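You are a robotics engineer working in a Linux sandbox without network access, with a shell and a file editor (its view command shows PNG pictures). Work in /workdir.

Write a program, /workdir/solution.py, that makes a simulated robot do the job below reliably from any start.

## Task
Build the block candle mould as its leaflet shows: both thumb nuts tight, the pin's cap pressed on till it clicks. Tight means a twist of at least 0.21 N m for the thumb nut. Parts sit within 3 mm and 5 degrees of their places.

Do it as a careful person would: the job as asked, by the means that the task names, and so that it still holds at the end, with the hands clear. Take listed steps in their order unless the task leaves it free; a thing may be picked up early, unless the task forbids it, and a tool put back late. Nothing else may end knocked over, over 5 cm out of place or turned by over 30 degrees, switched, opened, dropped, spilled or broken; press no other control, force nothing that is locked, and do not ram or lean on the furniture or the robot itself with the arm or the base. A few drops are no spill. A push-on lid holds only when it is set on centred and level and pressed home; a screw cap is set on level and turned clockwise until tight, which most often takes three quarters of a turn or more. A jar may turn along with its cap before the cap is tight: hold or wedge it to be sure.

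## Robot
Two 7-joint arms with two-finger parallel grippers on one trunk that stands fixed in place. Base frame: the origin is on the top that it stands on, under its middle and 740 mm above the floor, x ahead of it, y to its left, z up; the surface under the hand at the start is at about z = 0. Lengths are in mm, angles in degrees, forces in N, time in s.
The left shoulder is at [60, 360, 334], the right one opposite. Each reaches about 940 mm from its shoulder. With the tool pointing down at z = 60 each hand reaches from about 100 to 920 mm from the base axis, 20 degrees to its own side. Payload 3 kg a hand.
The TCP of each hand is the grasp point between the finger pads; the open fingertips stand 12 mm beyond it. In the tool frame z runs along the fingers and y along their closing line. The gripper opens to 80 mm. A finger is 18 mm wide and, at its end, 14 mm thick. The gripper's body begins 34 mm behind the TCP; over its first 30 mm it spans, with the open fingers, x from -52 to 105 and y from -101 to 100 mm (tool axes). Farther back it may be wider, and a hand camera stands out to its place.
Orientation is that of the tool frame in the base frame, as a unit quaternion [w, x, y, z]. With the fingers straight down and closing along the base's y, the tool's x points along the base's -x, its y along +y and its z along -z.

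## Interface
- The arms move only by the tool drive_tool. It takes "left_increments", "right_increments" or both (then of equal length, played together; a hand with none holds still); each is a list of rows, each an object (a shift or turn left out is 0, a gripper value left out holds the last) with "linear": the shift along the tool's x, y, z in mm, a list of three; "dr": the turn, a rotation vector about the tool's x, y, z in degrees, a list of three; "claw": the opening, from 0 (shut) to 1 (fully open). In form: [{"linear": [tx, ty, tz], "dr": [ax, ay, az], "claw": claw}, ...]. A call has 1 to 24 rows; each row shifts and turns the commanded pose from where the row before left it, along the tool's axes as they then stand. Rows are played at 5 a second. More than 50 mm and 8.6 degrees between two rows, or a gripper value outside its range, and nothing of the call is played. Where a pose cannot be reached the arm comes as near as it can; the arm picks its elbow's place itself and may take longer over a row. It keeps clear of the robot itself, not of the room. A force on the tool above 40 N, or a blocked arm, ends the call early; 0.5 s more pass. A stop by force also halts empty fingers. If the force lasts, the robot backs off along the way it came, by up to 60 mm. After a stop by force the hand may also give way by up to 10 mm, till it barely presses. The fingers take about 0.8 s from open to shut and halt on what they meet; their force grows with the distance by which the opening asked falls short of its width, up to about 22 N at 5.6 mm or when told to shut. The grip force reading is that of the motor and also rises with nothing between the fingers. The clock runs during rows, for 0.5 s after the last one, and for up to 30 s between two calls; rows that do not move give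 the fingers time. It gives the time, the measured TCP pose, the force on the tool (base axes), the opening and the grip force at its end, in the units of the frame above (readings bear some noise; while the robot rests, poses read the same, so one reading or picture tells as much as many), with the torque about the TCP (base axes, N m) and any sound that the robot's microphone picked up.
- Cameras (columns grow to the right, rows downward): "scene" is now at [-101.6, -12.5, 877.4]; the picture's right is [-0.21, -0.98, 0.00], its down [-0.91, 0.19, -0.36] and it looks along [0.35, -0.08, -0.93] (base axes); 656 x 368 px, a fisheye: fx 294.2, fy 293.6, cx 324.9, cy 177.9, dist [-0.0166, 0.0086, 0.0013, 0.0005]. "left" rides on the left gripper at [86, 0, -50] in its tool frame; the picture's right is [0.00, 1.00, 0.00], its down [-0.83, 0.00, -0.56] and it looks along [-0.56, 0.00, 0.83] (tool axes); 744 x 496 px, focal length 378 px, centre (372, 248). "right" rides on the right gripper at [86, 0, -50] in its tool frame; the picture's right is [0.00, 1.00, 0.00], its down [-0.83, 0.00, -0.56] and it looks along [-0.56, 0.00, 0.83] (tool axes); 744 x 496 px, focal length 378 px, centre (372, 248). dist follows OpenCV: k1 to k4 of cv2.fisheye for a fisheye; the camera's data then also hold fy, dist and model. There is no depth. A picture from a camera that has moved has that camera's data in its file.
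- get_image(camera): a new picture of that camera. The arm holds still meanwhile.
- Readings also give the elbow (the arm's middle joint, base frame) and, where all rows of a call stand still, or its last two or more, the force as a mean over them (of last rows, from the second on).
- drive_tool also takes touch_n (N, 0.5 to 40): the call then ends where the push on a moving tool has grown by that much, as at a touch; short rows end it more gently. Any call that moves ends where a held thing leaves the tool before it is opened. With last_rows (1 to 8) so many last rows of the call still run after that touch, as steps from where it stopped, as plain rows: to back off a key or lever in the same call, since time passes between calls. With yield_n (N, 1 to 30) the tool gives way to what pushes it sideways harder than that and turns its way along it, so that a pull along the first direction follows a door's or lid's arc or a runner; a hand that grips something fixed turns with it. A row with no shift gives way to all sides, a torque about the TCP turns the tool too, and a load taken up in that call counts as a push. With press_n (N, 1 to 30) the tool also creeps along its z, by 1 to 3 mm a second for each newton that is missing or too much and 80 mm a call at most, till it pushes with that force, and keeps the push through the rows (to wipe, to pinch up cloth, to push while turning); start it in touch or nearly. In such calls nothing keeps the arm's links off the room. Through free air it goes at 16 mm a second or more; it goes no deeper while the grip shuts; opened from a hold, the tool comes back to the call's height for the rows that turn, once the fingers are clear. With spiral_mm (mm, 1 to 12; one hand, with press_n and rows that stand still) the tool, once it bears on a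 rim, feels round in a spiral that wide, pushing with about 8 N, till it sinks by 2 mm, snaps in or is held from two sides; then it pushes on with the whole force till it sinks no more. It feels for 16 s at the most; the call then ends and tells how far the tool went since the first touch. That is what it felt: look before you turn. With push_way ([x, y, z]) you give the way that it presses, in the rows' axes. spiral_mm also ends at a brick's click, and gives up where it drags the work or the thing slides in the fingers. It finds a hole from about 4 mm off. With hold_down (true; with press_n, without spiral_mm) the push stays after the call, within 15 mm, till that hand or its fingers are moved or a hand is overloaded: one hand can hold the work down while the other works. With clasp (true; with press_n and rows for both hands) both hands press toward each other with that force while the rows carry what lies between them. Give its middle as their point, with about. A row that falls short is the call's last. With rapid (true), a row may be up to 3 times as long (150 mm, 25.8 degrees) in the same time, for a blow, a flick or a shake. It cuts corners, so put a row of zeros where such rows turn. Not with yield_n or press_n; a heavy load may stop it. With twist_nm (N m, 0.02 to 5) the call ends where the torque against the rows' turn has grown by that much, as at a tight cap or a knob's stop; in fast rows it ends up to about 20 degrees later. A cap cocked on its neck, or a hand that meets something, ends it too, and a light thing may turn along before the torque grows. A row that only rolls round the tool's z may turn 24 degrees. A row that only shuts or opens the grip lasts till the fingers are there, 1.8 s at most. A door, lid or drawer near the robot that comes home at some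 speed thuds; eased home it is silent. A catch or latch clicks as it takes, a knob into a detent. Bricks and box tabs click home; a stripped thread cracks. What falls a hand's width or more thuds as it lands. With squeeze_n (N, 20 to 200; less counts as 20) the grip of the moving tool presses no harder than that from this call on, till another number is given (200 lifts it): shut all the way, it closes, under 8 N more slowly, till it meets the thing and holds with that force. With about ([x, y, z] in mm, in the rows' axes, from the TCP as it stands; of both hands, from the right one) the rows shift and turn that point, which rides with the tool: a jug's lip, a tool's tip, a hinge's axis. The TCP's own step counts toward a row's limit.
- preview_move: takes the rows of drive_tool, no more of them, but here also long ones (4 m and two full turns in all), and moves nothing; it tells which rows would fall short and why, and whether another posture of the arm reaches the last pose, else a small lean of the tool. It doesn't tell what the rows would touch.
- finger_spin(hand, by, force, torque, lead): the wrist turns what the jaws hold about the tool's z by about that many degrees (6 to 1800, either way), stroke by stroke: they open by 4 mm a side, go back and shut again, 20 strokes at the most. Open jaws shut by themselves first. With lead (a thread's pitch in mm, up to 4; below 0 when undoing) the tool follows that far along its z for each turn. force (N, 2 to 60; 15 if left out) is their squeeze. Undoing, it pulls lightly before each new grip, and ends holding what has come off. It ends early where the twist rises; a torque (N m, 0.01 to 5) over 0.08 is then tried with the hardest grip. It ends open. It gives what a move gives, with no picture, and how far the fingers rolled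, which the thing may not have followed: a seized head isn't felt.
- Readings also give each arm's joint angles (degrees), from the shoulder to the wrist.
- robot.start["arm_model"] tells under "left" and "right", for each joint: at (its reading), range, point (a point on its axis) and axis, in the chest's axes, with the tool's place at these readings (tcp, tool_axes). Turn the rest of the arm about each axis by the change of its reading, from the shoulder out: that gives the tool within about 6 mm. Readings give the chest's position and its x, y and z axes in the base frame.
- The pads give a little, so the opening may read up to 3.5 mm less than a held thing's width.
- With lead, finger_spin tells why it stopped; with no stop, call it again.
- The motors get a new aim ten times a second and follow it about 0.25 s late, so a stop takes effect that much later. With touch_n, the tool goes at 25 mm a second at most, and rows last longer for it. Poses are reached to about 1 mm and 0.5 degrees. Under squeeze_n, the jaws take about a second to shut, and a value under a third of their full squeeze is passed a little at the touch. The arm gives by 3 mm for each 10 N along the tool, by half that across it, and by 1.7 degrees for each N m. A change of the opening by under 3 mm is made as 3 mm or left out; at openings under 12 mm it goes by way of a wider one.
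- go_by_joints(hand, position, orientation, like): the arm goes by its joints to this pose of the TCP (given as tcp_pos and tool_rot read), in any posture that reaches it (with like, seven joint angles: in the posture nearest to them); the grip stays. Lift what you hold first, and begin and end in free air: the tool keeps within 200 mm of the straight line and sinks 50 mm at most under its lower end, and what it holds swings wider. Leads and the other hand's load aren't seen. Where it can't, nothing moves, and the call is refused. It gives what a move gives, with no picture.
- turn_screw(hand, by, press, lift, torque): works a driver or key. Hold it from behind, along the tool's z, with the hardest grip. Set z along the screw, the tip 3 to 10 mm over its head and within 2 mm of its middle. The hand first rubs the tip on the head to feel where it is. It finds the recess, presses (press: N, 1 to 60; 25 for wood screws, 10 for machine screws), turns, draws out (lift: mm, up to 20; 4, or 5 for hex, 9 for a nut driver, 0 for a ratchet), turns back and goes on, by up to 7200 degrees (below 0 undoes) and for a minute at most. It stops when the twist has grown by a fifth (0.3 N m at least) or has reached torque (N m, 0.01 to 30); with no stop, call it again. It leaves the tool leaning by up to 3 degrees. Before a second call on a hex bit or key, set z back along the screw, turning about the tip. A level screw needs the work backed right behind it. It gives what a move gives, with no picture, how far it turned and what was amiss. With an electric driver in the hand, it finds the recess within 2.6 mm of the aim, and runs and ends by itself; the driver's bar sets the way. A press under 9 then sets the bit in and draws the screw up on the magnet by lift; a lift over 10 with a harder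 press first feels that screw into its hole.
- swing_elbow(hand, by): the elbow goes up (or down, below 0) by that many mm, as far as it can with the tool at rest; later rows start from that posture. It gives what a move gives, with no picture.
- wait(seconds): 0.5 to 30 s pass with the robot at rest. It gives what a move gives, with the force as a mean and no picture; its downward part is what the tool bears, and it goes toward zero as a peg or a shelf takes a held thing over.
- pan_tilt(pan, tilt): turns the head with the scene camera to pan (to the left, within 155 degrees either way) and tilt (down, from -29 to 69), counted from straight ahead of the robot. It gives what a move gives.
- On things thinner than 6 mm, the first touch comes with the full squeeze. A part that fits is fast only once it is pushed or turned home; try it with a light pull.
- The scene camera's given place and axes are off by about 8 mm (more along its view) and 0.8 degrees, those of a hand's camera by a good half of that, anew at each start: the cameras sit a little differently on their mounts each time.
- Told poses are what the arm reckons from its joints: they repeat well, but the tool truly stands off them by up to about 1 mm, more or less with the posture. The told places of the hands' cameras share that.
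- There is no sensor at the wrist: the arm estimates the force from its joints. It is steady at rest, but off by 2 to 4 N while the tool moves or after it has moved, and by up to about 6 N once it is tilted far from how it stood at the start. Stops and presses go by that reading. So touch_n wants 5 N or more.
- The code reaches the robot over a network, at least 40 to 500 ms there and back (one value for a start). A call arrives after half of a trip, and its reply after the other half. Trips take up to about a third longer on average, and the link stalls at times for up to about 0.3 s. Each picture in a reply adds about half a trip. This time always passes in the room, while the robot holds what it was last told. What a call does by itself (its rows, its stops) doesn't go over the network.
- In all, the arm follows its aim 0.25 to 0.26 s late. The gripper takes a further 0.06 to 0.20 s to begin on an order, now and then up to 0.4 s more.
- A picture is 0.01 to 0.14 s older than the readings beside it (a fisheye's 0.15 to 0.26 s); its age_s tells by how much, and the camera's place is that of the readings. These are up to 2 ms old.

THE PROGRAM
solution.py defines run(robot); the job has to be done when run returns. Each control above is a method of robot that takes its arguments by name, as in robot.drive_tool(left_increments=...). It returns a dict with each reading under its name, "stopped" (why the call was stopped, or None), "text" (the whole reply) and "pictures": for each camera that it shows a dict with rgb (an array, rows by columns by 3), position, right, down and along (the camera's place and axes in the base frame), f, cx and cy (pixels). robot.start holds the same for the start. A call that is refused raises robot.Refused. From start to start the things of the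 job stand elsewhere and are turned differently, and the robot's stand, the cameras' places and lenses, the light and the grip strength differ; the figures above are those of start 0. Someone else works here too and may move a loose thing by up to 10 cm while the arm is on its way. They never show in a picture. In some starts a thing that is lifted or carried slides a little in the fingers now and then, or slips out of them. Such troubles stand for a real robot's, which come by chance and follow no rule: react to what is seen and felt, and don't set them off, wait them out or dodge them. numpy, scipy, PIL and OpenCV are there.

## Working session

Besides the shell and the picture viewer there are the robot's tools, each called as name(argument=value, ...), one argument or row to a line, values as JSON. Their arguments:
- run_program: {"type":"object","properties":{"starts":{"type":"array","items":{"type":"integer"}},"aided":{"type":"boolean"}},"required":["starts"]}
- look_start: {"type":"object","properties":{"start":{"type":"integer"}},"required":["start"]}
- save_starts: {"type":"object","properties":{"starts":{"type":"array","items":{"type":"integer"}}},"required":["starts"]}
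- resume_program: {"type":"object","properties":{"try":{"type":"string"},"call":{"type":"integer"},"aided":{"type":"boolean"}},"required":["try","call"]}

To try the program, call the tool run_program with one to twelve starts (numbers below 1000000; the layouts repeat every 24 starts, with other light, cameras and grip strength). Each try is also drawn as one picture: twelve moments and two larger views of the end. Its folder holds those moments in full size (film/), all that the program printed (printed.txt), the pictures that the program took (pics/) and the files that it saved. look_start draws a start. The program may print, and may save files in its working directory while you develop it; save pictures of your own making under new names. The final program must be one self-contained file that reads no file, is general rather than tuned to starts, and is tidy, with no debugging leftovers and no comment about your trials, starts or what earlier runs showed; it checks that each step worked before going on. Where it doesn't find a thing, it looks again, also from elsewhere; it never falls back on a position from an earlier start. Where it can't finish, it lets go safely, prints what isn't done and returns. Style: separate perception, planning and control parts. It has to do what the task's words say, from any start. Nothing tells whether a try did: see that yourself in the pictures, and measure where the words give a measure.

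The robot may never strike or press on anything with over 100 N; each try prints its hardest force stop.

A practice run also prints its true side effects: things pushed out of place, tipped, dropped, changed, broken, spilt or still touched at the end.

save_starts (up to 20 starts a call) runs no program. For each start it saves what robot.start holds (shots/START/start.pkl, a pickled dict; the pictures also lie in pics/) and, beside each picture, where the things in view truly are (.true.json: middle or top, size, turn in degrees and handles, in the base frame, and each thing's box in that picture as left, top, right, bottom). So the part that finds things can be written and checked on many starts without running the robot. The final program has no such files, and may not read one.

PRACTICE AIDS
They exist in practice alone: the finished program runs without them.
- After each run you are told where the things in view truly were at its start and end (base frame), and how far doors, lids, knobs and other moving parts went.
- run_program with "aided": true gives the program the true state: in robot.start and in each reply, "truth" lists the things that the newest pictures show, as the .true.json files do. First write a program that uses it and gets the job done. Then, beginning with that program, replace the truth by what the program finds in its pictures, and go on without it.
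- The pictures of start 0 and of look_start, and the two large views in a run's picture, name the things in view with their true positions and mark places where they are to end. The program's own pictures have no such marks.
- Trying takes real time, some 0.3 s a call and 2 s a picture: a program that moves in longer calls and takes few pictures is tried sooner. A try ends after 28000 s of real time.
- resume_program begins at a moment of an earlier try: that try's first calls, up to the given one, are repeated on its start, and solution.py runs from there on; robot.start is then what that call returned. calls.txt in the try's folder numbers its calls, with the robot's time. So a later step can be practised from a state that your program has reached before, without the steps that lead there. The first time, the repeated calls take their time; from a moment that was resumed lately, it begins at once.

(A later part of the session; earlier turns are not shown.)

```bash
cd /workdir; cat src/80_job.py; cat dev/harness.py dev/mk.py dev/m_short.py dev/m_all.py; ls dev
```

```text
# ================================================================================================
# The job
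# ================================================================================================

TIGHT = 0.21  # N m
GRIP_PUSH = 23.0  # the hardest push on the cap through the grip; the fingers slip on it beyond that


class Builder:
    """Goes through the leaflet's steps, checks each, and tries again where one did not work."""

    def __init__(self, robot, start):
        self.link, self.scene, self.arms = Link(robot), Scene(), {}
        for side in ARM_COSTS:
            model = ArmModel(start['arm_model'][side], np.array(start['chest position']))
            told_mount = inverse(tool_pose(start, side)) @ camera_pose(start['pictures'][side])
            self.arms[side] = Arm(self.link, side, model, told_mount)
        self.planner = Planner(self.scene, {side: arm.model for side, arm in self.arms.items()})
        self.pilot = Pilot(self.arms, self.planner)
        self.lookout = Lookout(self.scene, self.planner, self.pilot)
        self.seats = []

    @property
    def grip(self):
        return next((arm.grip for arm in self.arms.values() if arm.grip), None)

    def build(self):
        if not self.seats:
            self.pilot.begin()
            self.lookout.survey()
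            self.seats = leaflet_steps(self.scene.all_of(BASE)[0])
            checkpoint(self, 'survey')
        if not self.seats[0].part:
            self.persist(self.make_room, self.seats[0].on)
            self.persist(self.clear_the_way)
        for seat in self.seats:
            while not seat.part:
                self.persist(self.advance, seat)
                checkpoint(self, self.seats.index(seat))
            if seat.kind in (NUT, CAP) and not seat.fast:
                self.persist(self.tighten if seat.kind is NUT else self.push_home, seat)
                checkpoint(self, f't{self.seats.index(seat)}')
        self.pilot.park()

    def persist(self, action, *arguments):
        """Tries something till it works. A refused way is planned anew; other trouble calls for a look round."""
        patience = 6.0
        while True:
            try:
                return action(*arguments)
            except Trouble as trouble:
                print(f'Trouble: {trouble}.')
                patience -= 0.3 if isinstance(trouble, Refusal) else 1
                if patience < 0:
                    raise
                if not isinstance(trouble, Refusal):
                    self.recover()

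    def recover(self):
        arm = self.pilot.working
        if arm.grip and abs(arm.opening - arm.grip.opening) > 3:
            print(f'The {arm.grip.thing.kind.name} is no longer in the fingers.')
            arm.grip.thing.put(upright(*arm.tool[:2, 3]))
            self.scene.things.append(arm.grip.thing)
            arm.grip = None
        self.pilot.leave()
        self.lookout.look_round()

    def clear_the_way(self):
        """Moves the small parts that the mould would shut in, or that lie too near the robot for their last move."""
        for kind in (NUT, CAP):
            seats = [seat for seat in self.seats if seat.kind is kind]
            filled = self.seats[:self.seats.index(seats[0])]
            for thing in [self.grip.thing] if self.grip else self.scene.all_of(kind):
                if thing.kind is kind and (self.grip or not self.planner.direct(thing, seats, None, filled)):
                    move = self.planner.relay(thing, seats, self.grip, filled)
                    if move:
                        self.carry_out(move)

    def advance(self, seat):
        """Makes the next move toward having a seat filled."""
        loose = [thing for thing in self.scene.all_of(seat.kind) if all(thing is not seat.part for seat in self.seats)]
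        move = self.planner.move([self.grip.thing] if self.grip else loose, [seat], self.grip)
        if move is None:
            raise Trouble(f'neither arm has a way to take the {seat.kind.name} to its place')
        self.carry_out(move)

    def carry_out(self, move):
        log('MOVE', move.thing.kind.name, move.bring.side, 'at', move.hold.pose[:3, 3], 'lean', round(tilt_of(move.hold.pose @ FINGERS_DOWN)),
            'drop', move.drop, 'cost', round(move.cost, 1), 'to', move.seat.pose[:3, 3], move.seat.on and move.seat.on.kind.name)
        arm = self.ready(move.bring.side)
        if not arm.grip:
            self.fetch(arm, move)
            if arm.grip.hold is not move.hold:
                return self.carry_out(self.planner.move([move.thing], [move.seat], arm.grip) or move)
        self.pilot.enter(move.bring)
        if move.seat.on:
            self.fit_in(arm, move)
        else:
            self.set_down(arm, move)
        self.let_go(arm, move)

    def ready(self, side):
        """An arm, with its camera calibrated on the nearer of the large things."""
        arm = self.arms[side]
        if not arm.calibrated:
            large = self.scene.all_of(BASE) + self.scene.all_of(RACK)
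            self.lookout.calibrate(arm, min(large, key=lambda thing: apart(thing.pose, shift(*arm.model.shoulder))))
        return arm

    def come_down(self, arm, route, thing):
        """Takes the open hand down a route to a thing, and follows the thing in pictures on the way."""
        planned, views = inverse(thing.pose), []
        for pose in (route.above, route.lifted, route.work):
            views.append(arm.look())
            self.lookout.confirm(views, thing)
            aim = shift(*(thing.pose @ planned @ pose)[:3, 3] - pose[:3, 3]) @ pose
            if thing.kind.period:
                aim = turned_like(aim, yaw_of(thing.pose @ planned))
            if pose is route.work:
                arm.glide(aim, pace=4, touch_n=9)
            else:
                arm.glide(aim)
        return views

    def fetch(self, arm, move):
        thing = move.thing
        arm.open(opening_for(move.hold, True))
        self.pilot.enter(move.fetch)
        self.come_down(arm, move.fetch, thing)
        arm.shut()
        log('  gripped', arm.opening)
        if abs(arm.opening - move.hold.width + 1.3) > 2.8:
            width = arm.opening
            arm.open(opening_for(move.hold, True))
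            raise Trouble(f'the fingers closed to {width:.0f} mm on the {thing.kind.name}')
        arm.grip = Grip(arm.side, thing, move.hold, inverse(arm.tool) @ thing.pose, arm.opening)
        self.scene.things.remove(thing)
        self.pilot.leave()
        arm.look()

    def hover(self, arm, move):
        """Brings a part over its seat by sight. Gives the tool's pose with the part in the seat."""
        seat, route, views = move.seat, move.bring, []

        def home():
            pose = arm.grip.pose
            if not seat.kind.period:
                pose = pose @ turn(z=yaw_of(inverse(route.work @ pose) @ seat.pose @ move.twin))
            return seat.mouth @ move.twin @ inverse(pose)

        for height in (None, seat.depth + 15, seat.depth + 6, 0):
            views = [*views[-2:], arm.look()]
            self.lookout.confirm(views, seat.on, *(guide.part for guide in seat.guides))
            if height != 0:
                arm.glide(route.above if height is None else shift(z=height) @ home(), pace=12 if height is None else 6)
        return home()

    def fit_in(self, arm, move):
        """Leads a part into its seat, feeling for the way in if it is held up, and down to its place."""
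        seat, home, clicks = move.seat, self.hover(arm, move), self.link.clicks
        corners, level = seat.kind.shape.corners, home[2, 3]
        foot = carry(arm.grip.pose, corners[corners[:, 2] < 4.5] * bool(seat.kind.period))
        arm.glide(shift(z=seat.depth + 1.5) @ home, pace=2)
        arm.approach(shift(z=seat.depth + 1.5) @ home, foot)
        self.probe(arm, level + max(seat.depth - 4.5, -0.5), 3.5 if seat.kind is CAP else 2.5, home)
        if seat.kind is BAR:  # it has taken the pin's tip, and now goes over the studs
            over_studs = seat.pose @ inverse(seat.mouth) @ home
            arm.drive(between(arm.tool, shift(z=arm.tool[2, 3] - level) @ over_studs, 1))
            self.probe(arm, level + seat.depth - 10.5, 2.5, home)
        arm.sink(level + (move.drop or -3), 3, touch_n=7)
        left = arm.tool[2, 3] - level - move.drop
        log('  down', round(left, 1))
        if left > (3.5 if seat.kind is CAP else 2):
            raise Trouble(f'the {seat.kind.name} stopped {left:.0f} mm above its place')
        if seat.kind is CAP:
            if self.link.clicks == clicks:
                arm.press(level - 2.5, GRIP_PUSH)
            seat.fast = self.link.clicks > clicks

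    @staticmethod
    def probe(arm, height, reach, home):
        """Takes a part through the mouth of its seat, and feels round for it if the part is held up."""
        short = arm.sink(height)
        log('  probe short', round(short, 1))
        if short > 1.8:
            arm.feel(reach, 8)
            log('  SPIRAL', as_step(inverse(home) @ arm.tool))

    def set_down(self, arm, move):
        route = move.bring
        arm.glide(route.above)
        arm.glide(route.lifted)
        arm.sink(route.work[2, 3] - 1, 3, touch_n=7)

    def let_go(self, arm, move):
        """Leaves a part in its seat, and checks from two heights how it sits there."""
        thing, seat = move.thing, move.seat
        arm.open(opening_for(move.hold, False))
        arm.grip = None
        thing.put(seat.mouth @ move.twin, seat.on)
        self.scene.things.append(thing)
        self.pilot.leave('above')
        views = [arm.look()]
        self.pilot.leave()
        self.lookout.confirm([arm.look(), *views], thing)
        off = inverse(seat.pose @ move.twin) @ thing.pose
        log('  sits', as_step(off))
        if seat.on and (np.linalg.norm(off[:3, 3]) > (3.8 if seat.kind is CAP else 2.8) or tilt_of(off) > 4):
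            raise Trouble(f'the {thing.kind.name} sits {np.linalg.norm(off[:3, 3]):.0f} mm and {tilt_of(off):.0f} degrees off')
        seat.part = thing

    def reach(self, part, place, choices, motion=lambda work: ()):
        """Takes a hand to a part that stays on its ground. Gives the arm, its opening and its latest pictures."""
        hold, route = self.planner.access(part, place, choices, motion)
        log('ACCESS', route.side, round(tilt_of(hold.pose @ FINGERS_DOWN)), round(route.cost, 1))
        arm, opening = self.ready(route.side), opening_for(hold, False) if hold.width else 0
        arm.open(opening)
        self.pilot.enter(route, motion(route.work)[::-4][::-1])
        return arm, opening, self.come_down(arm, route, part.on or part)

    def make_room(self, base):
        """Slides the empty base a little way out, where it stands too near the robot to be built on."""
        step = self.planner.elbow_room(base)
        if step is not None:
            arm, opening, _ = self.reach(base, base.pose, BASE.holds, lambda work: between(work, shift(*step) @ work, 10))
            arm.shut()
            log('  gripped', arm.opening, step)
            start = arm.tool
            arm.drive(between(start, shift(*step) @ start, 2))
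            slid = np.r_[(arm.tool - start)[:2, 3], 0]
            base.put(shift(*slid) @ base.pose)
            arm.drive([shift(*slid - step) @ arm.tool])
            arm.open(opening)
            self.pilot.leave('above')
            views = [arm.look()]
            self.pilot.leave()
            self.lookout.confirm([arm.look(), *views], base)

    def tighten(self, seat):
        """Screws down a nut that sits on its stud, and checks its twist and its height."""
        arm, opening, views = self.reach(seat.part, shift(z=-THREAD) @ seat.pose, NUT.holds,
                                         lambda work: stroke_poses(seat.pose, work)[1:])
        gap = self.lookout.gauge(views, seat.part, shift(z=-THREAD) @ seat.pose, THREAD)
        felt = Wrench(arm, seat.pose, opening).tighten(gap, TIGHT + 0.04)
        self.pilot.leave('above')
        gap = self.lookout.gauge([arm.look()], seat.part, shift(z=-THREAD) @ seat.pose, THREAD)
        self.pilot.leave()
        if gap > 2 or not felt:
            raise Trouble(f'a nut stands {gap:.1f} mm over the bar and {"took" if felt else "did not take"} its twist')
        seat.fast = True

    def push_home(self, seat):
        """Presses with the shut fingers on a cap that sits on the pin, till it clicks."""
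        clicks = self.link.clicks
        arm, _, _ = self.reach(seat.part, seat.part.pose, CAP_PUSHES)
        level = arm.tool[2, 3] - 4
        arm.sink(level - 1)
        arm.press(level - 4, 36)
        self.pilot.leave()
        seat.fast = self.link.clicks > clicks
        if not seat.fast:
            raise Trouble('the cap did not click')


def run(robot):
    Builder(robot, robot.start).build()


# ---- dev harness ----
import pickle, base64, time, traceback, builtins, zlib
np.set_printoptions(linewidth=200, suppress=True, precision=2)
_LOG = open('log.txt', 'w'); _EV = []; _N = [RESUME_CALL]
KINDS = {k.name: k for k in (BASE, RACK, REST, LEAFLET, PAD, PIN, POST, FLUTED_WALL, SMOOTH_WALL, FRAME, BAR, NUT, CAP)}
def log(*a):
    builtins.print(*a, file=_LOG, flush=True)
def print(*a):
    log('##', *a); builtins.print(*a)
_call = Link.call
class DevStop(Exception): pass
_T0 = time.time(); DEV_LIMIT = 4500
def _logged(self, name, **kw):
    if time.time() - _T0 > DEV_LIMIT: raise DevStop('dev time limit')
    try:
        r = _call(self, name, **kw)
    except Trouble as t:
        log('REFUSED', name, kw, t); raise
    _N[0] += 1
    side = kw.get('hand') or kw.get('camera') or ('left' if 'left_increments' in kw else 'right')
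    if 'clock' in r:
        rows = kw.get(side + '_increments', [])
        opts = {k: v for k, v in kw.items() if 'increments' not in k and k not in ('position', 'orientation', 'like', 'hand')}
        T = tool_pose(r, side); tilt = as_step(T @ FINGERS_DOWN)
        log(_N[0], f"{r['clock']:.0f}s", name[:5], side[0], len(rows), opts or '', 'p', np.array(r[side + '_tcp_pos']), 'z', T[:2, 2].round(3), 'F', np.array(r[side + '_wrist_force']), 'M', np.array(r[side + '_ft_torque']),
            'w', r[side + '_gripper_width'], np.round(r[side + '_joint angles']).astype(int) if len(rows) > 6 or name[0] == 'g' else '', r['stopped'] or '', ' | '.join(l for l in r['text'].split('\n') if not l.startswith(('left_', 'right_', 'clock', 'chest', 'head', 'truth', 'left joints', 'right joints')))[:400])
    elif name == 'get_image':
        log(_N[0], 'image', side)
    else:
        log(_N[0], name, r['text'][:200])
    _TRUTH.extend((_N[0], t) for t in r.get('truth', []))
    return r
_TRUTH = []
Link.call = _logged
_init = View.__init__
def _numbered(v, *a):
    _init(v, *a); v.number = _N[0]
    cv2.imwrite(f'v{v.number}.png', v.rgb[:, :, ::-1].astype(np.uint8))
View.__init__ = _numbered
_track = track
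def track(views, shape, pose, slack, blockers, pivot=None):
    seen = _track(views, shape, pose, slack, blockers, pivot)
    name = next((k.name for k in KINDS.values() if k.shape is shape), '?')
    log('   track', len(_EV), name, [v.number for v in views], 'd', as_step(inverse(pose) @ seen.pose).round(2), 'z', round(seen.pose[2, 3], 1), 'sup', round(seen.support, 2), seen.points)
    _EV.append(dict(name=name, views=[(v.number, (v.focal, *(v.centre + 0.5)), v.tool, v.mount, v.opening) for v in views], prior=pose, slack=slack, pivot=pivot, pose=seen.pose, support=seen.support, blockers=list(blockers), fronts=[v.in_front for v in views]))
    return seen
def checkpoint(b, tag):
    things = b.scene.things
    if b.grip or b.pilot.route: return
    st = dict(things=[(t.kind.name, t.place, None if t.on is None else things.index(t.on)) for t in things],
              arms={s: (a.mount, a.calibrated) for s, a in b.arms.items()}, working=b.pilot.working.side, start=b._start, call=_N[0],
              room=b.scene.table._room.astype(np.uint8), strangers=b.scene.strangers.astype(np.int16),
              seats=[(things.index(s.part) if s.part else None, s.fast) for s in b.seats])
    pickle.dump(st, open(f'cp_{tag}.pkl', 'wb')); log('=== checkpoint', tag, 'call', _N[0])
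def run(robot):
    st = pickle.loads(zlib.decompress(base64.b64decode(RESUME))) if RESUME else None
    start = st['start'] if st else {k: v for k, v in robot.start.items()}
    b = Builder(robot, start)
    b._start = {k: v for k, v in start.items() if k not in ('pictures', 'truth')}
    b._start['pictures'] = {c: {k: v for k, v in p.items() if k != 'rgb'} for c, p in start['pictures'].items()}
    t0 = time.process_time()
    try:
        if st:
            if 'clock' not in robot.start: b.link.call('wait', seconds=0.5)
            b.scene.things = [Thing(KINDS[n], p) for n, p, _ in st['things']]
            for t, (_, _, on) in zip(b.scene.things, st['things']): t.on = None if on is None else b.scene.things[on]
            for s, (m, c) in st['arms'].items(): b.arms[s].mount, b.arms[s].calibrated = m, c
            b.pilot.working = b.arms[st['working']]
            b.scene.table = Table.__new__(Table); b.scene.table._room = st['room'].astype(float)
            b.scene.strangers = st.get('strangers', b.scene.strangers).astype(float)
            base = b.scene.all_of(BASE)[0]; b.seats = leaflet_steps(base)
            for seat, (k, tight) in zip(b.seats, st.get('seats', [])): seat.part, seat.fast = None if k is None else b.scene.things[k], tight
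            if 'seats' not in st:
                for seat in b.seats: seat.part = next((t for t in b.scene.all_of(seat.kind) if t.on is base and apart(t.pose, seat.pose) < 8), None)
            for seat in b.seats:
                if seat.part and seat.kind is PIN: seat.part.put(seat.pose, base)
        dev_main(b, st)
        print('FINISHED')
    except Exception:
        log(traceback.format_exc()); print(traceback.format_exc()[-400:])
    finally:
        pickle.dump(dict(ev=_EV, truth=_TRUTH), open('events.pkl', 'wb')); log('cpu', time.process_time() - t0)
"""mk.py main_file [run_dir checkpoint_tag] : builds a dev solution.py"""
import sys,glob,pickle,base64,zlib
src=''.join(open(f).read() for f in sorted(glob.glob('/workdir/src/*.py')))
res,call='',0
if len(sys.argv)>2:
    raw=open(f'{sys.argv[2]}/cp_{sys.argv[3]}.pkl','rb').read(); res=base64.b64encode(zlib.compress(raw)).decode(); call=pickle.loads(raw)['call']; print('resume',sys.argv[2].split('/')[-1],'call',call)
open('/workdir/solution.py','w').write(src+f'\n\nRESUME={res!r}\nRESUME_CALL={call}\n'+open('/workdir/dev/harness.py').read()+open(sys.argv[1]).read())
def _short(self, gap, twist):
    self.stroke(); return True
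Wrench.tighten = _short
_gauge = Lookout.gauge
def _g(self, *a):
    _gauge(self, *a); return 0
Lookout.gauge = _g
def dev_main(b, st):
    b.build()
def dev_main(b, st):
    b.build()
ba.py
base0.py
dims.py
env.py
ev.py
harness.py
lay.py
layouts.pkl
lg.sh
m_all.py
m_cap.py
m_near.py
m_null.py
m_nut.py
m_nut2.py
m_self.py
m_servo.py
m_short.py
m_slide.py
m_steps.py
m_survey.py
m_tw.py
meas.py
meas2.py
meas3.py
mk.py
mont.py
p_lay.py
p_over.py
p_self.py
sub.py
sum.sh
t_find.py
t_fit.py
t_frames.py
t_inhand.py
t_kin.py
t_map.py
t_opt.py
t_opt2.py
t_plan.py
t_reach.py
t_self.py
t_selfeval.py
t_selffit.py
t_selfres.py
t_tab.py
t_why.py
tr.py
world.py
```

```bash
cd /workdir; ls runs | tail -30; for s in 34 46; do d=$(ls -d runs/03[34]_start$s); echo == $d; grep -n -B6 -A4 "left the tool" $d/log.txt | cut -c1-230; done
```

```text
019_start2
020_start2
021_start2
022_start2
023_start2
024_start2
025_start2
026_start2
027_start2
028_start2
029_start2
030_start2
031_start2
032_start2
033_start24
033_start25
033_start27
033_start29
034_start26
034_start31
034_start32
034_start34
034_start36
034_start37
034_start44
034_start46
035_start0
035_start3
035_start7
036_start44
== runs/034_start34
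466-   track 138 post [272, 274, 276] d [-0.02  0.04 -0.1   0.05  0.11 -0.18] z 4.1 sup 0.85 452
467-277 552s drive l 8 {'touch_n': 9} p [ 404.8 -195.5   93.4] z [-0.  0.] F [ 0.6 -0.1 -0.9] M [ 0.03  0.18 -0.01] w 33.6 [ 57  36   1 103  -1  41 -31]  
468-278 554s drive l 2  p [ 404.8 -195.5   93.5] z [-0.  0.] F [ 0.5 -0.2 -0.6] M [0.03 0.17 0.  ] w 18.0   
469-  gripped 18.0
470-279 555s drive l 6  p [ 404.4 -195.6  119.5] z [-0.  0.] F [-0.7  1.1 -1.9] M [-0.13  0.34  0.02] w 18.0   
471-280 557s drive l 5  p [ 404.3 -194.7  159.3] z [ 0. -0.] F [ 0.9  1.8 -1.5] M [-0.12  0.29 -0.07] w 18.0   
472:281 559s drive l 10  p [ 403.8 -194.4  224.1] z [ 0. -0.] F [ 1.   0.4 -2.1] M [-0.02  0.11 -0.12] w 0.0 [ 56  24   2 102  -1  54 -30] stopped in row 4 (left hand): the held thing left the tool; the commanded pose is now the m
473:## Trouble: the left hand was stopped: stopped in row 4 (left hand): the held thing left the tool; the commanded pose is now the measured one.
474-## The post is no longer in the fingers.
475-282 561s drive l 7  p [ 403.8 -194.8  329.4] z [ 0. -0.] F [ 0.7  1.7 -2. ] M [-0.29  0.4   0.01] w 0.0 [ 56  18   3  94  -1  67 -30]  
476-283 563s go_by l 0  p [465.8 142.7 499.4] z [0.01 0.02] F [ 0.2  0.6 -1.2] M [ 0.05  0.18 -0.05] w 0.0 [ 27 -18   2 113  -1  84 -16]  
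477-284 565s go_by l 0  p [299.6 370.1 540.1] z [0. 0.] F [ 0.5  0.3 -0.7] M [-0.08  0.16 -0.01] w 0.0 [ -1 -54  -1 132  -1 102  -1]  
--
510-  MOVED post [-0.86 -0.84  4.23 -0.04 -0.    0.44]
511-302 597s drive l 8 {'touch_n': 9} p [ 403.  -195.2   92.9] z [ 0. -0.] F [ 1.5 -0.1  0.1] M [-0.07  0.35 -0.01] w 34.1 [  56   36    3  104   -3   40 -120]  
512-303 598s drive l 2  p [ 403.  -195.3   93.2] z [0.01 0.01] F [0.6 1.2 1.4] M [-0.12  0.28 -0.04] w 18.0   
513-  gripped 18.0
514-304 600s drive l 5  p [ 402.9 -195.1  113.5] z [0.01 0.01] F [-0.6  0.3 -0.5] M [-0.2   0.06 -0.12] w 17.8   
515-305 602s drive l 5  p [ 404.4 -194.3  153.8] z [-0.01  0.  ] F [-0.2 -0.3 -2. ] M [ 0.02  0.22 -0.19] w 17.8   
516:306 604s drive l 10  p [ 404.  -194.1  230.6] z [-0.  0.] F [ 0.2  0.1 -1.7] M [-0.12  0.22 -0.02] w 0.0 [  55   24    4  101   -2   55 -121] stopped in row 4 (left hand): the held thing left the tool; the commanded pose is no
517:## Trouble: the left hand was stopped: stopped in row 4 (left hand): the held thing left the tool; the commanded pose is now the measured one.
518-## The post is no longer in the fingers.
519-307 606s drive l 6  p [ 403.4 -194.1  330.2] z [-0. -0.] F [ 0.4 -1.3 -0.2] M [ 0.27  0.44 -0.1 ] w 0.0   
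520-308 608s go_by l 0  p [464.8 142.4 499.6] z [0.02 0.03] F [ 0.1  0.4 -0.6] M [ 0.03  0.2  -0.08] w 0.0 [ 27 -18   1 113  -1  84 -61]  
521-309 610s go_by l 0  p [299.4 369.8 539.4] z [0. 0.] F [-0.5  0.9 -0.1] M [-0.09  0.18  0.13] w 0.0 [ -1 -54  -1 132   0 102  -1]  
== runs/034_start46
211-   track 59 post [122, 124, 126] d [-0.24  0.05  0.04  0.23  0.09  0.04] z 4.1 sup 0.91 410
212-127 278s drive r 8 {'touch_n': 9} p [447.3 179.6  93.5] z [ 0. -0.] F [ 0.   0.  -0.5] M [-0.02 -0.01 -0.1 ] w 33.7 [ 53  38   2 100  -2  42  57]  
213-128 279s drive r 2  p [447.3 179.6  93.7] z [ 0. -0.] F [ 0.   0.  -0.4] M [-0.01 -0.04 -0.11] w 18.2   
214-  gripped 18.2
215-129 282s drive r 6  p [447.  179.9 117.9] z [ 0. -0.] F [-0.3 -0.5 -0.4] M [ 0.12  0.02 -0.31] w 18.2   
216-130 284s drive r 5  p [448.3 178.6 158.3] z [-0.  0.] F [-1.5  1.  -0.5] M [ 0.03 -0.17 -0.38] w 18.2   
217:131 285s drive r 10  p [447.6 178.6 213. ] z [-0.  0.] F [-0.6  0.2  1.4] M [-0.06 -0.12 -0.29] w 0.0 [52 27  2 99 -1 54 56] stopped in row 3 (right hand): the held thing left the tool; the commanded pose is now the measured o
218:## Trouble: the right hand was stopped: stopped in row 3 (right hand): the held thing left the tool; the commanded pose is now the measured one.
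219-## The post is no longer in the fingers.
220-132 288s drive r 7  p [448.  178.9 329.9] z [-0.  0.] F [ 0.6 -0.2  0.3] M [-0.13 -0.03 -0.36] w 0.0 [52 21  3 91 -1 69 56]  
221-133 290s go_by r 0  p [ 390.9 -430.3  509.3] z [-0.56  0.  ] F [-0.7 -0.5 -0.2] M [ 0.01 -0.16 -0.3 ] w 0.0 [ -5 -16  -3 108  -6 122  -9]  
222-134 292s drive r 1  p [ 391.  -430.2  509.3] z [-0.56  0.  ] F [-0.7 -0.5 -0.2] M [ 0.01 -0.16 -0.29] w 0.0   
```

```bash
cd /workdir; cat dev/world.py dev/t_plan.py dev/sub.py dev/sum.sh dev/ev.py dev/env.py
```

```text
exec(open('/workdir/dev/env.py').read())
LL=pickle.load(open('/workdir/dev/layouts.pkl','rb'))
def world(s):
    L=LL[s]; S=Scene(); st=pickle.load(open(f'/workdir/shots/{s}/start.pkl','rb'))
    M={h:ArmModel(st['arm_model'][h],np.array(st['chest position'])) for h in('left','right')}
    for n,k in {'mould base':BASE,'top frame':FRAME,'centring bar':BAR,'mould pad':PAD,'thumb nut':NUT,'pin cap':CAP}.items():
        for e in L[n]: S.things.append(Thing(k,upright(*e[:2],0,e[3])@k.rests[0]))
    for e in L['mould leaflet']+L.get('puzzle leaflet',[(L['mould leaflet'][0][0],L['mould leaflet'][0][1]+560,0,-90)]): S.things.append(Thing(LEAFLET,upright(*e[:2],0,e[3])@shift(y=-96)@LEAFLET.rests[0]))
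    P=np.array(L['corner post']); rack=Thing(RACK,upright(*P[:,:2].mean(0),0,P[0,3])@shift(26.5,-78.5)); S.things.append(rack)
    for i,sl in enumerate(rack_slots(rack)):
        if i<5 or i in(5,7,10,12): S.things.append(Thing(sl.kind,sl.place,rack))
    S.table=Table([mkview(pickle.load(open(rundir(s)+f'/{o}.pkl','rb'))[0]) for o in('o1','o2')])
    return S,Planner(S,M)
def pitch_of(hold): return round(np.degrees(np.arcsin(np.clip(-hold.pose[2,0],-1,1))))
KINDS = {k.name: k for k in (BASE, RACK, REST, LEAFLET, PAD, PIN, POST, FLUTED_WALL, SMOOTH_WALL, FRAME, BAR, NUT, CAP)}
def fromcp(d,tag):
    st=pickle.load(open(glob.glob(f'/workdir/runs/{d}*')[0]+f'/cp_{tag}.pkl','rb')); S=Scene(); s0=st['start']
    S.things=[Thing(KINDS[n],p) for n,p,_ in st['things']]
    for t,(_,_,on) in zip(S.things,st['things']): t.on=None if on is None else S.things[on]
    S.table=Table.__new__(Table); S.table._room=st['room'].astype(float)
    return S,Planner(S,{h:ArmModel(s0['arm_model'][h],np.array(s0['chest position'])) for h in('left','right')})
exec(open('/workdir/dev/world.py').read())
def show(m): return f'{m.bring.side[0]}{-pitch_of(m.hold) or ""}'+(f'd{m.drop}' if m.drop else '')+f'({m.cost:.0f})'
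def acc(P,*a):
    try: r=P.access(*a); return f'{r[1].side[0]}{-pitch_of(r[0])}({r[1].cost:.0f})'
    except Trouble: return 'NONE'
for s in map(int,sys.argv[1:]):
    S,P=world(s); base=S.all_of(BASE)[0]; row=f'{s:2d}'; t=time.time(); steps=leaflet_steps(base)
    step=P.elbow_room(base)
    if step is not None: row+=f' slide {step.round()} '+acc(P,base,base.pose,BASE.holds,lambda w:between(w,shift(*step)@w,10)); base.put(shift(*step)@base.pose)
    for kind in (NUT,CAP):
        seats=[x for x in steps if x.kind is kind]; filled=steps[:steps.index(seats[0])]
        for th in S.all_of(kind):
            if not P.direct(th,seats,None,filled):
                m=P.relay(th,seats,None,filled); row+=f' early {kind.name}:'+(show(m) if m else 'NONE')
                if m: th.put(m.seat.pose@m.twin)
    for seat in steps:
        ths=[x for x in S.all_of(seat.kind) if x.on is not base]; row+=f' {seat.kind.name[:2]}:'
        for k in range(3):
            m=P.move(ths[:1] if seat.kind is POST else ths,[seat])
            if not m: row+='NONE'; th=ths[0]; break
            row+=show(m); th=m.thing
            if m.seat is seat: break
            th.put(m.seat.pose@m.twin,m.seat.on); row+='>'
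        th.place,th.on=seat.place,base
        if seat.kind is NUT:
            row+="+"+acc(P,th,shift(z=-THREAD)@seat.pose,NUT.holds,lambda w:stroke_poses(seat.pose,w)[1:])
        if seat.kind is CAP: row+='+'+acc(P,th,seat.pose,CAP_PUSHES)
    print(row,round(time.time()-t),flush=True)
def sub(f,a,b):
    import glob
    f=glob.glob(f'/workdir/src/{f}*')[0]
    s=open(f).read(); assert s.count(a)==1,(f,a,s.count(a)); open(f,'w').write(s.replace(a,b))
#!/bin/bash
# sum.sh run_prefix : one line per move, only with anything unusual
for d in /workdir/runs/$1*; do echo "== $(basename $d)"; python3 - $d/log.txt <<'P'
import sys,re
out=[];cur=None
for l in open(sys.argv[1]):
    l=re.sub(r' +',' ',l.rstrip()).replace('[ ','[').replace(' ]',']')
    if l.startswith('MOVE '):
        m=re.match(r'MOVE (.*) (left|right) at .* lean (\d+) drop (\d+) cost ([\d.]+) to .* (\w+)$',l)
        out.append(f"{m[1][:4]}:{m[2][0]}{m[3] if m[3]!='0' else ''}{'d'+m[4] if m[4]!='0' else ''}({float(m[5]):.0f}){'' if m[6]=='base' else '>'+m[6]}")
    elif l.startswith(' probe'):
        if float(l.split()[-1])>1.3: out.append('p'+l.split()[-1])
    elif l.startswith(' down'):
        if abs(float(l.split()[-1]))>1.5: out.append('dn'+l.split()[-1])
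    elif l.startswith((' sits',' SLID',' SPIRAL',' MOVED')):
        v=[float(x) for x in re.search(r'\[(.*)\]',l)[1].split()]
        if max(map(abs,v))>1.5 or 'SPIRAL' in l: out.append(l.split('[')[0].strip()+str([round(x,1) for x in v]).replace(',',''))
    elif l.startswith('## Trouble') and 'fall short' in l: out.append('REF')
    elif l.startswith(('##','cpu')): out.append('{'+l[:110].replace('## ','')+'}')
    elif l.startswith('ACCESS'): out.append('A:'+l[7]+''.join(l.split()[2:3]))
print(' '.join(out))
P
done
exec(open('/workdir/dev/env.py').read())
KINDS = {k.name: k for k in (BASE, RACK, REST, LEAFLET, PAD, PIN, POST, FLUTED_WALL, SMOOTH_WALL, FRAME, BAR, NUT, CAP)}
def rd(x): return x if '/' in x else sorted(glob.glob(f'/workdir/runs/{x}*'))[0]
def events(d): return pickle.load(open(rd(d)+'/events.pkl','rb'))['ev']
def evview(d,v):
    n,k,tool,mount,op=v
    if isinstance(k,str):
        f=sorted(glob.glob(f'{rd(d)}/pics/*_{k}.png'))[(n-3)//3][:-4]; j=json.load(open(f+'.json')); j['rgb']=cv2.imread(f+'.png')[:,:,::-1]
    else: j=dict(f=k[0],cx=k[1],cy=k[2],rgb=cv2.imread(f'{rd(d)}/v{n}.png')[:,:,::-1])
    return View(j,tool,mount,op)
if __name__=='__main__' and sys.argv[0].endswith('ev.py'):
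    import os; os.system('rm -f /workdir/tmp/m.png')
    # ev.py run scale half  ids(a+b)...
    d=sys.argv[1]; E=events(d); sc=float(sys.argv[2]); h=int(sys.argv[3]); ims=[]
    for a in sys.argv[4:]:
        es=[E[int(i)] for i in a.split('+')]; v=evview(d,es[0]['views'][-1]); e=es[-1]
        c=e['pose'][:3,3] if e['pivot'] is None else e['pivot'][:3,3]
        ims.append(draw(v,[(KINDS[x['name']].shape,x['pose']) for x in es],sc,(c,h) if h else None,e['blockers'] if len(es)==1 else ()))
    grid(ims,min(len(ims),max(1,int(1600//ims[0].shape[1]))))
import glob,pickle,time,json,sys
for f in sorted(glob.glob('/workdir/src/*.py')): exec(compile(open(f).read(),f,'exec'))
exec(open('/workdir/dev/lay.py').read())
np.set_printoptions(linewidth=200,suppress=True,precision=2)
def cam_of(p):
    T=np.eye(4); T[:3,:3]=Rotation.from_matrix(np.c_[p['right'],p['down'],p['along']]).as_matrix(); T[:3,3]=p['position']; return T
NOM=shift(86,0,-50); NOM[:3,:3]=np.array([[0,1,0],[-.829,0,-.559],[-.559,0,.829]]).T
def mkview(r,corr=np.zeros(6),opening=80):
    p=list(r['pictures'].values())[0]; return View(p,cam_of(p)@inverse(NOM),NOM@nudge(corr),opening)
def draw(view,items,scale=1,crop=None,blockers=(),gain=1.2):
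    """items: (shape,pose); crop=(world point, half size px)"""
    if crop is None: M=np.array([[scale,0,(scale-1)/2],[0,scale,(scale-1)/2]],float); size=(int(744*scale),int(496*scale))
    else:
        c=view.pixels(np.array(crop[0],float)); h=crop[1]; M=np.array([[scale,0,-(c[0]-h)*scale],[0,scale,-(c[1]-h)*scale]]); size=(int(2*h*scale),)*2
    im=cv2.warpAffine(np.clip(view.rgb[:,:,::-1]*gain,0,255).astype(np.uint8),M,size,flags=cv2.INTER_CUBIC)
    for (sh,pose),col in zip(items,itertools.cycle([(0,0,255),(0,255,0),(255,0,0),(0,255,255),(255,0,255)])):
        P,_=view.outline(sh,pose,blockers)
        for p in view.pixels(carry(pose,P))@M[:,:2].T+M[:,2]: cv2.circle(im,(int(p[0]*16),int(p[1]*16)),12,col,-1,cv2.LINE_AA,4)
    return np.ascontiguousarray(im[::-1,::-1])
def grid(ims,cols,out='/workdir/tmp/m.png'):
    h=max(i.shape[0] for i in ims); w=max(i.shape[1] for i in ims)
    ims=[cv2.copyMakeBorder(i,0,h-i.shape[0],0,w-i.shape[1],0) for i in ims]; ims+=[ims[0]*0]*(-len(ims)%cols)
    cv2.imwrite(out,np.vstack([np.hstack(ims[i:i+cols]) for i in range(0,len(ims),cols)]))
def log(*a): pass
```

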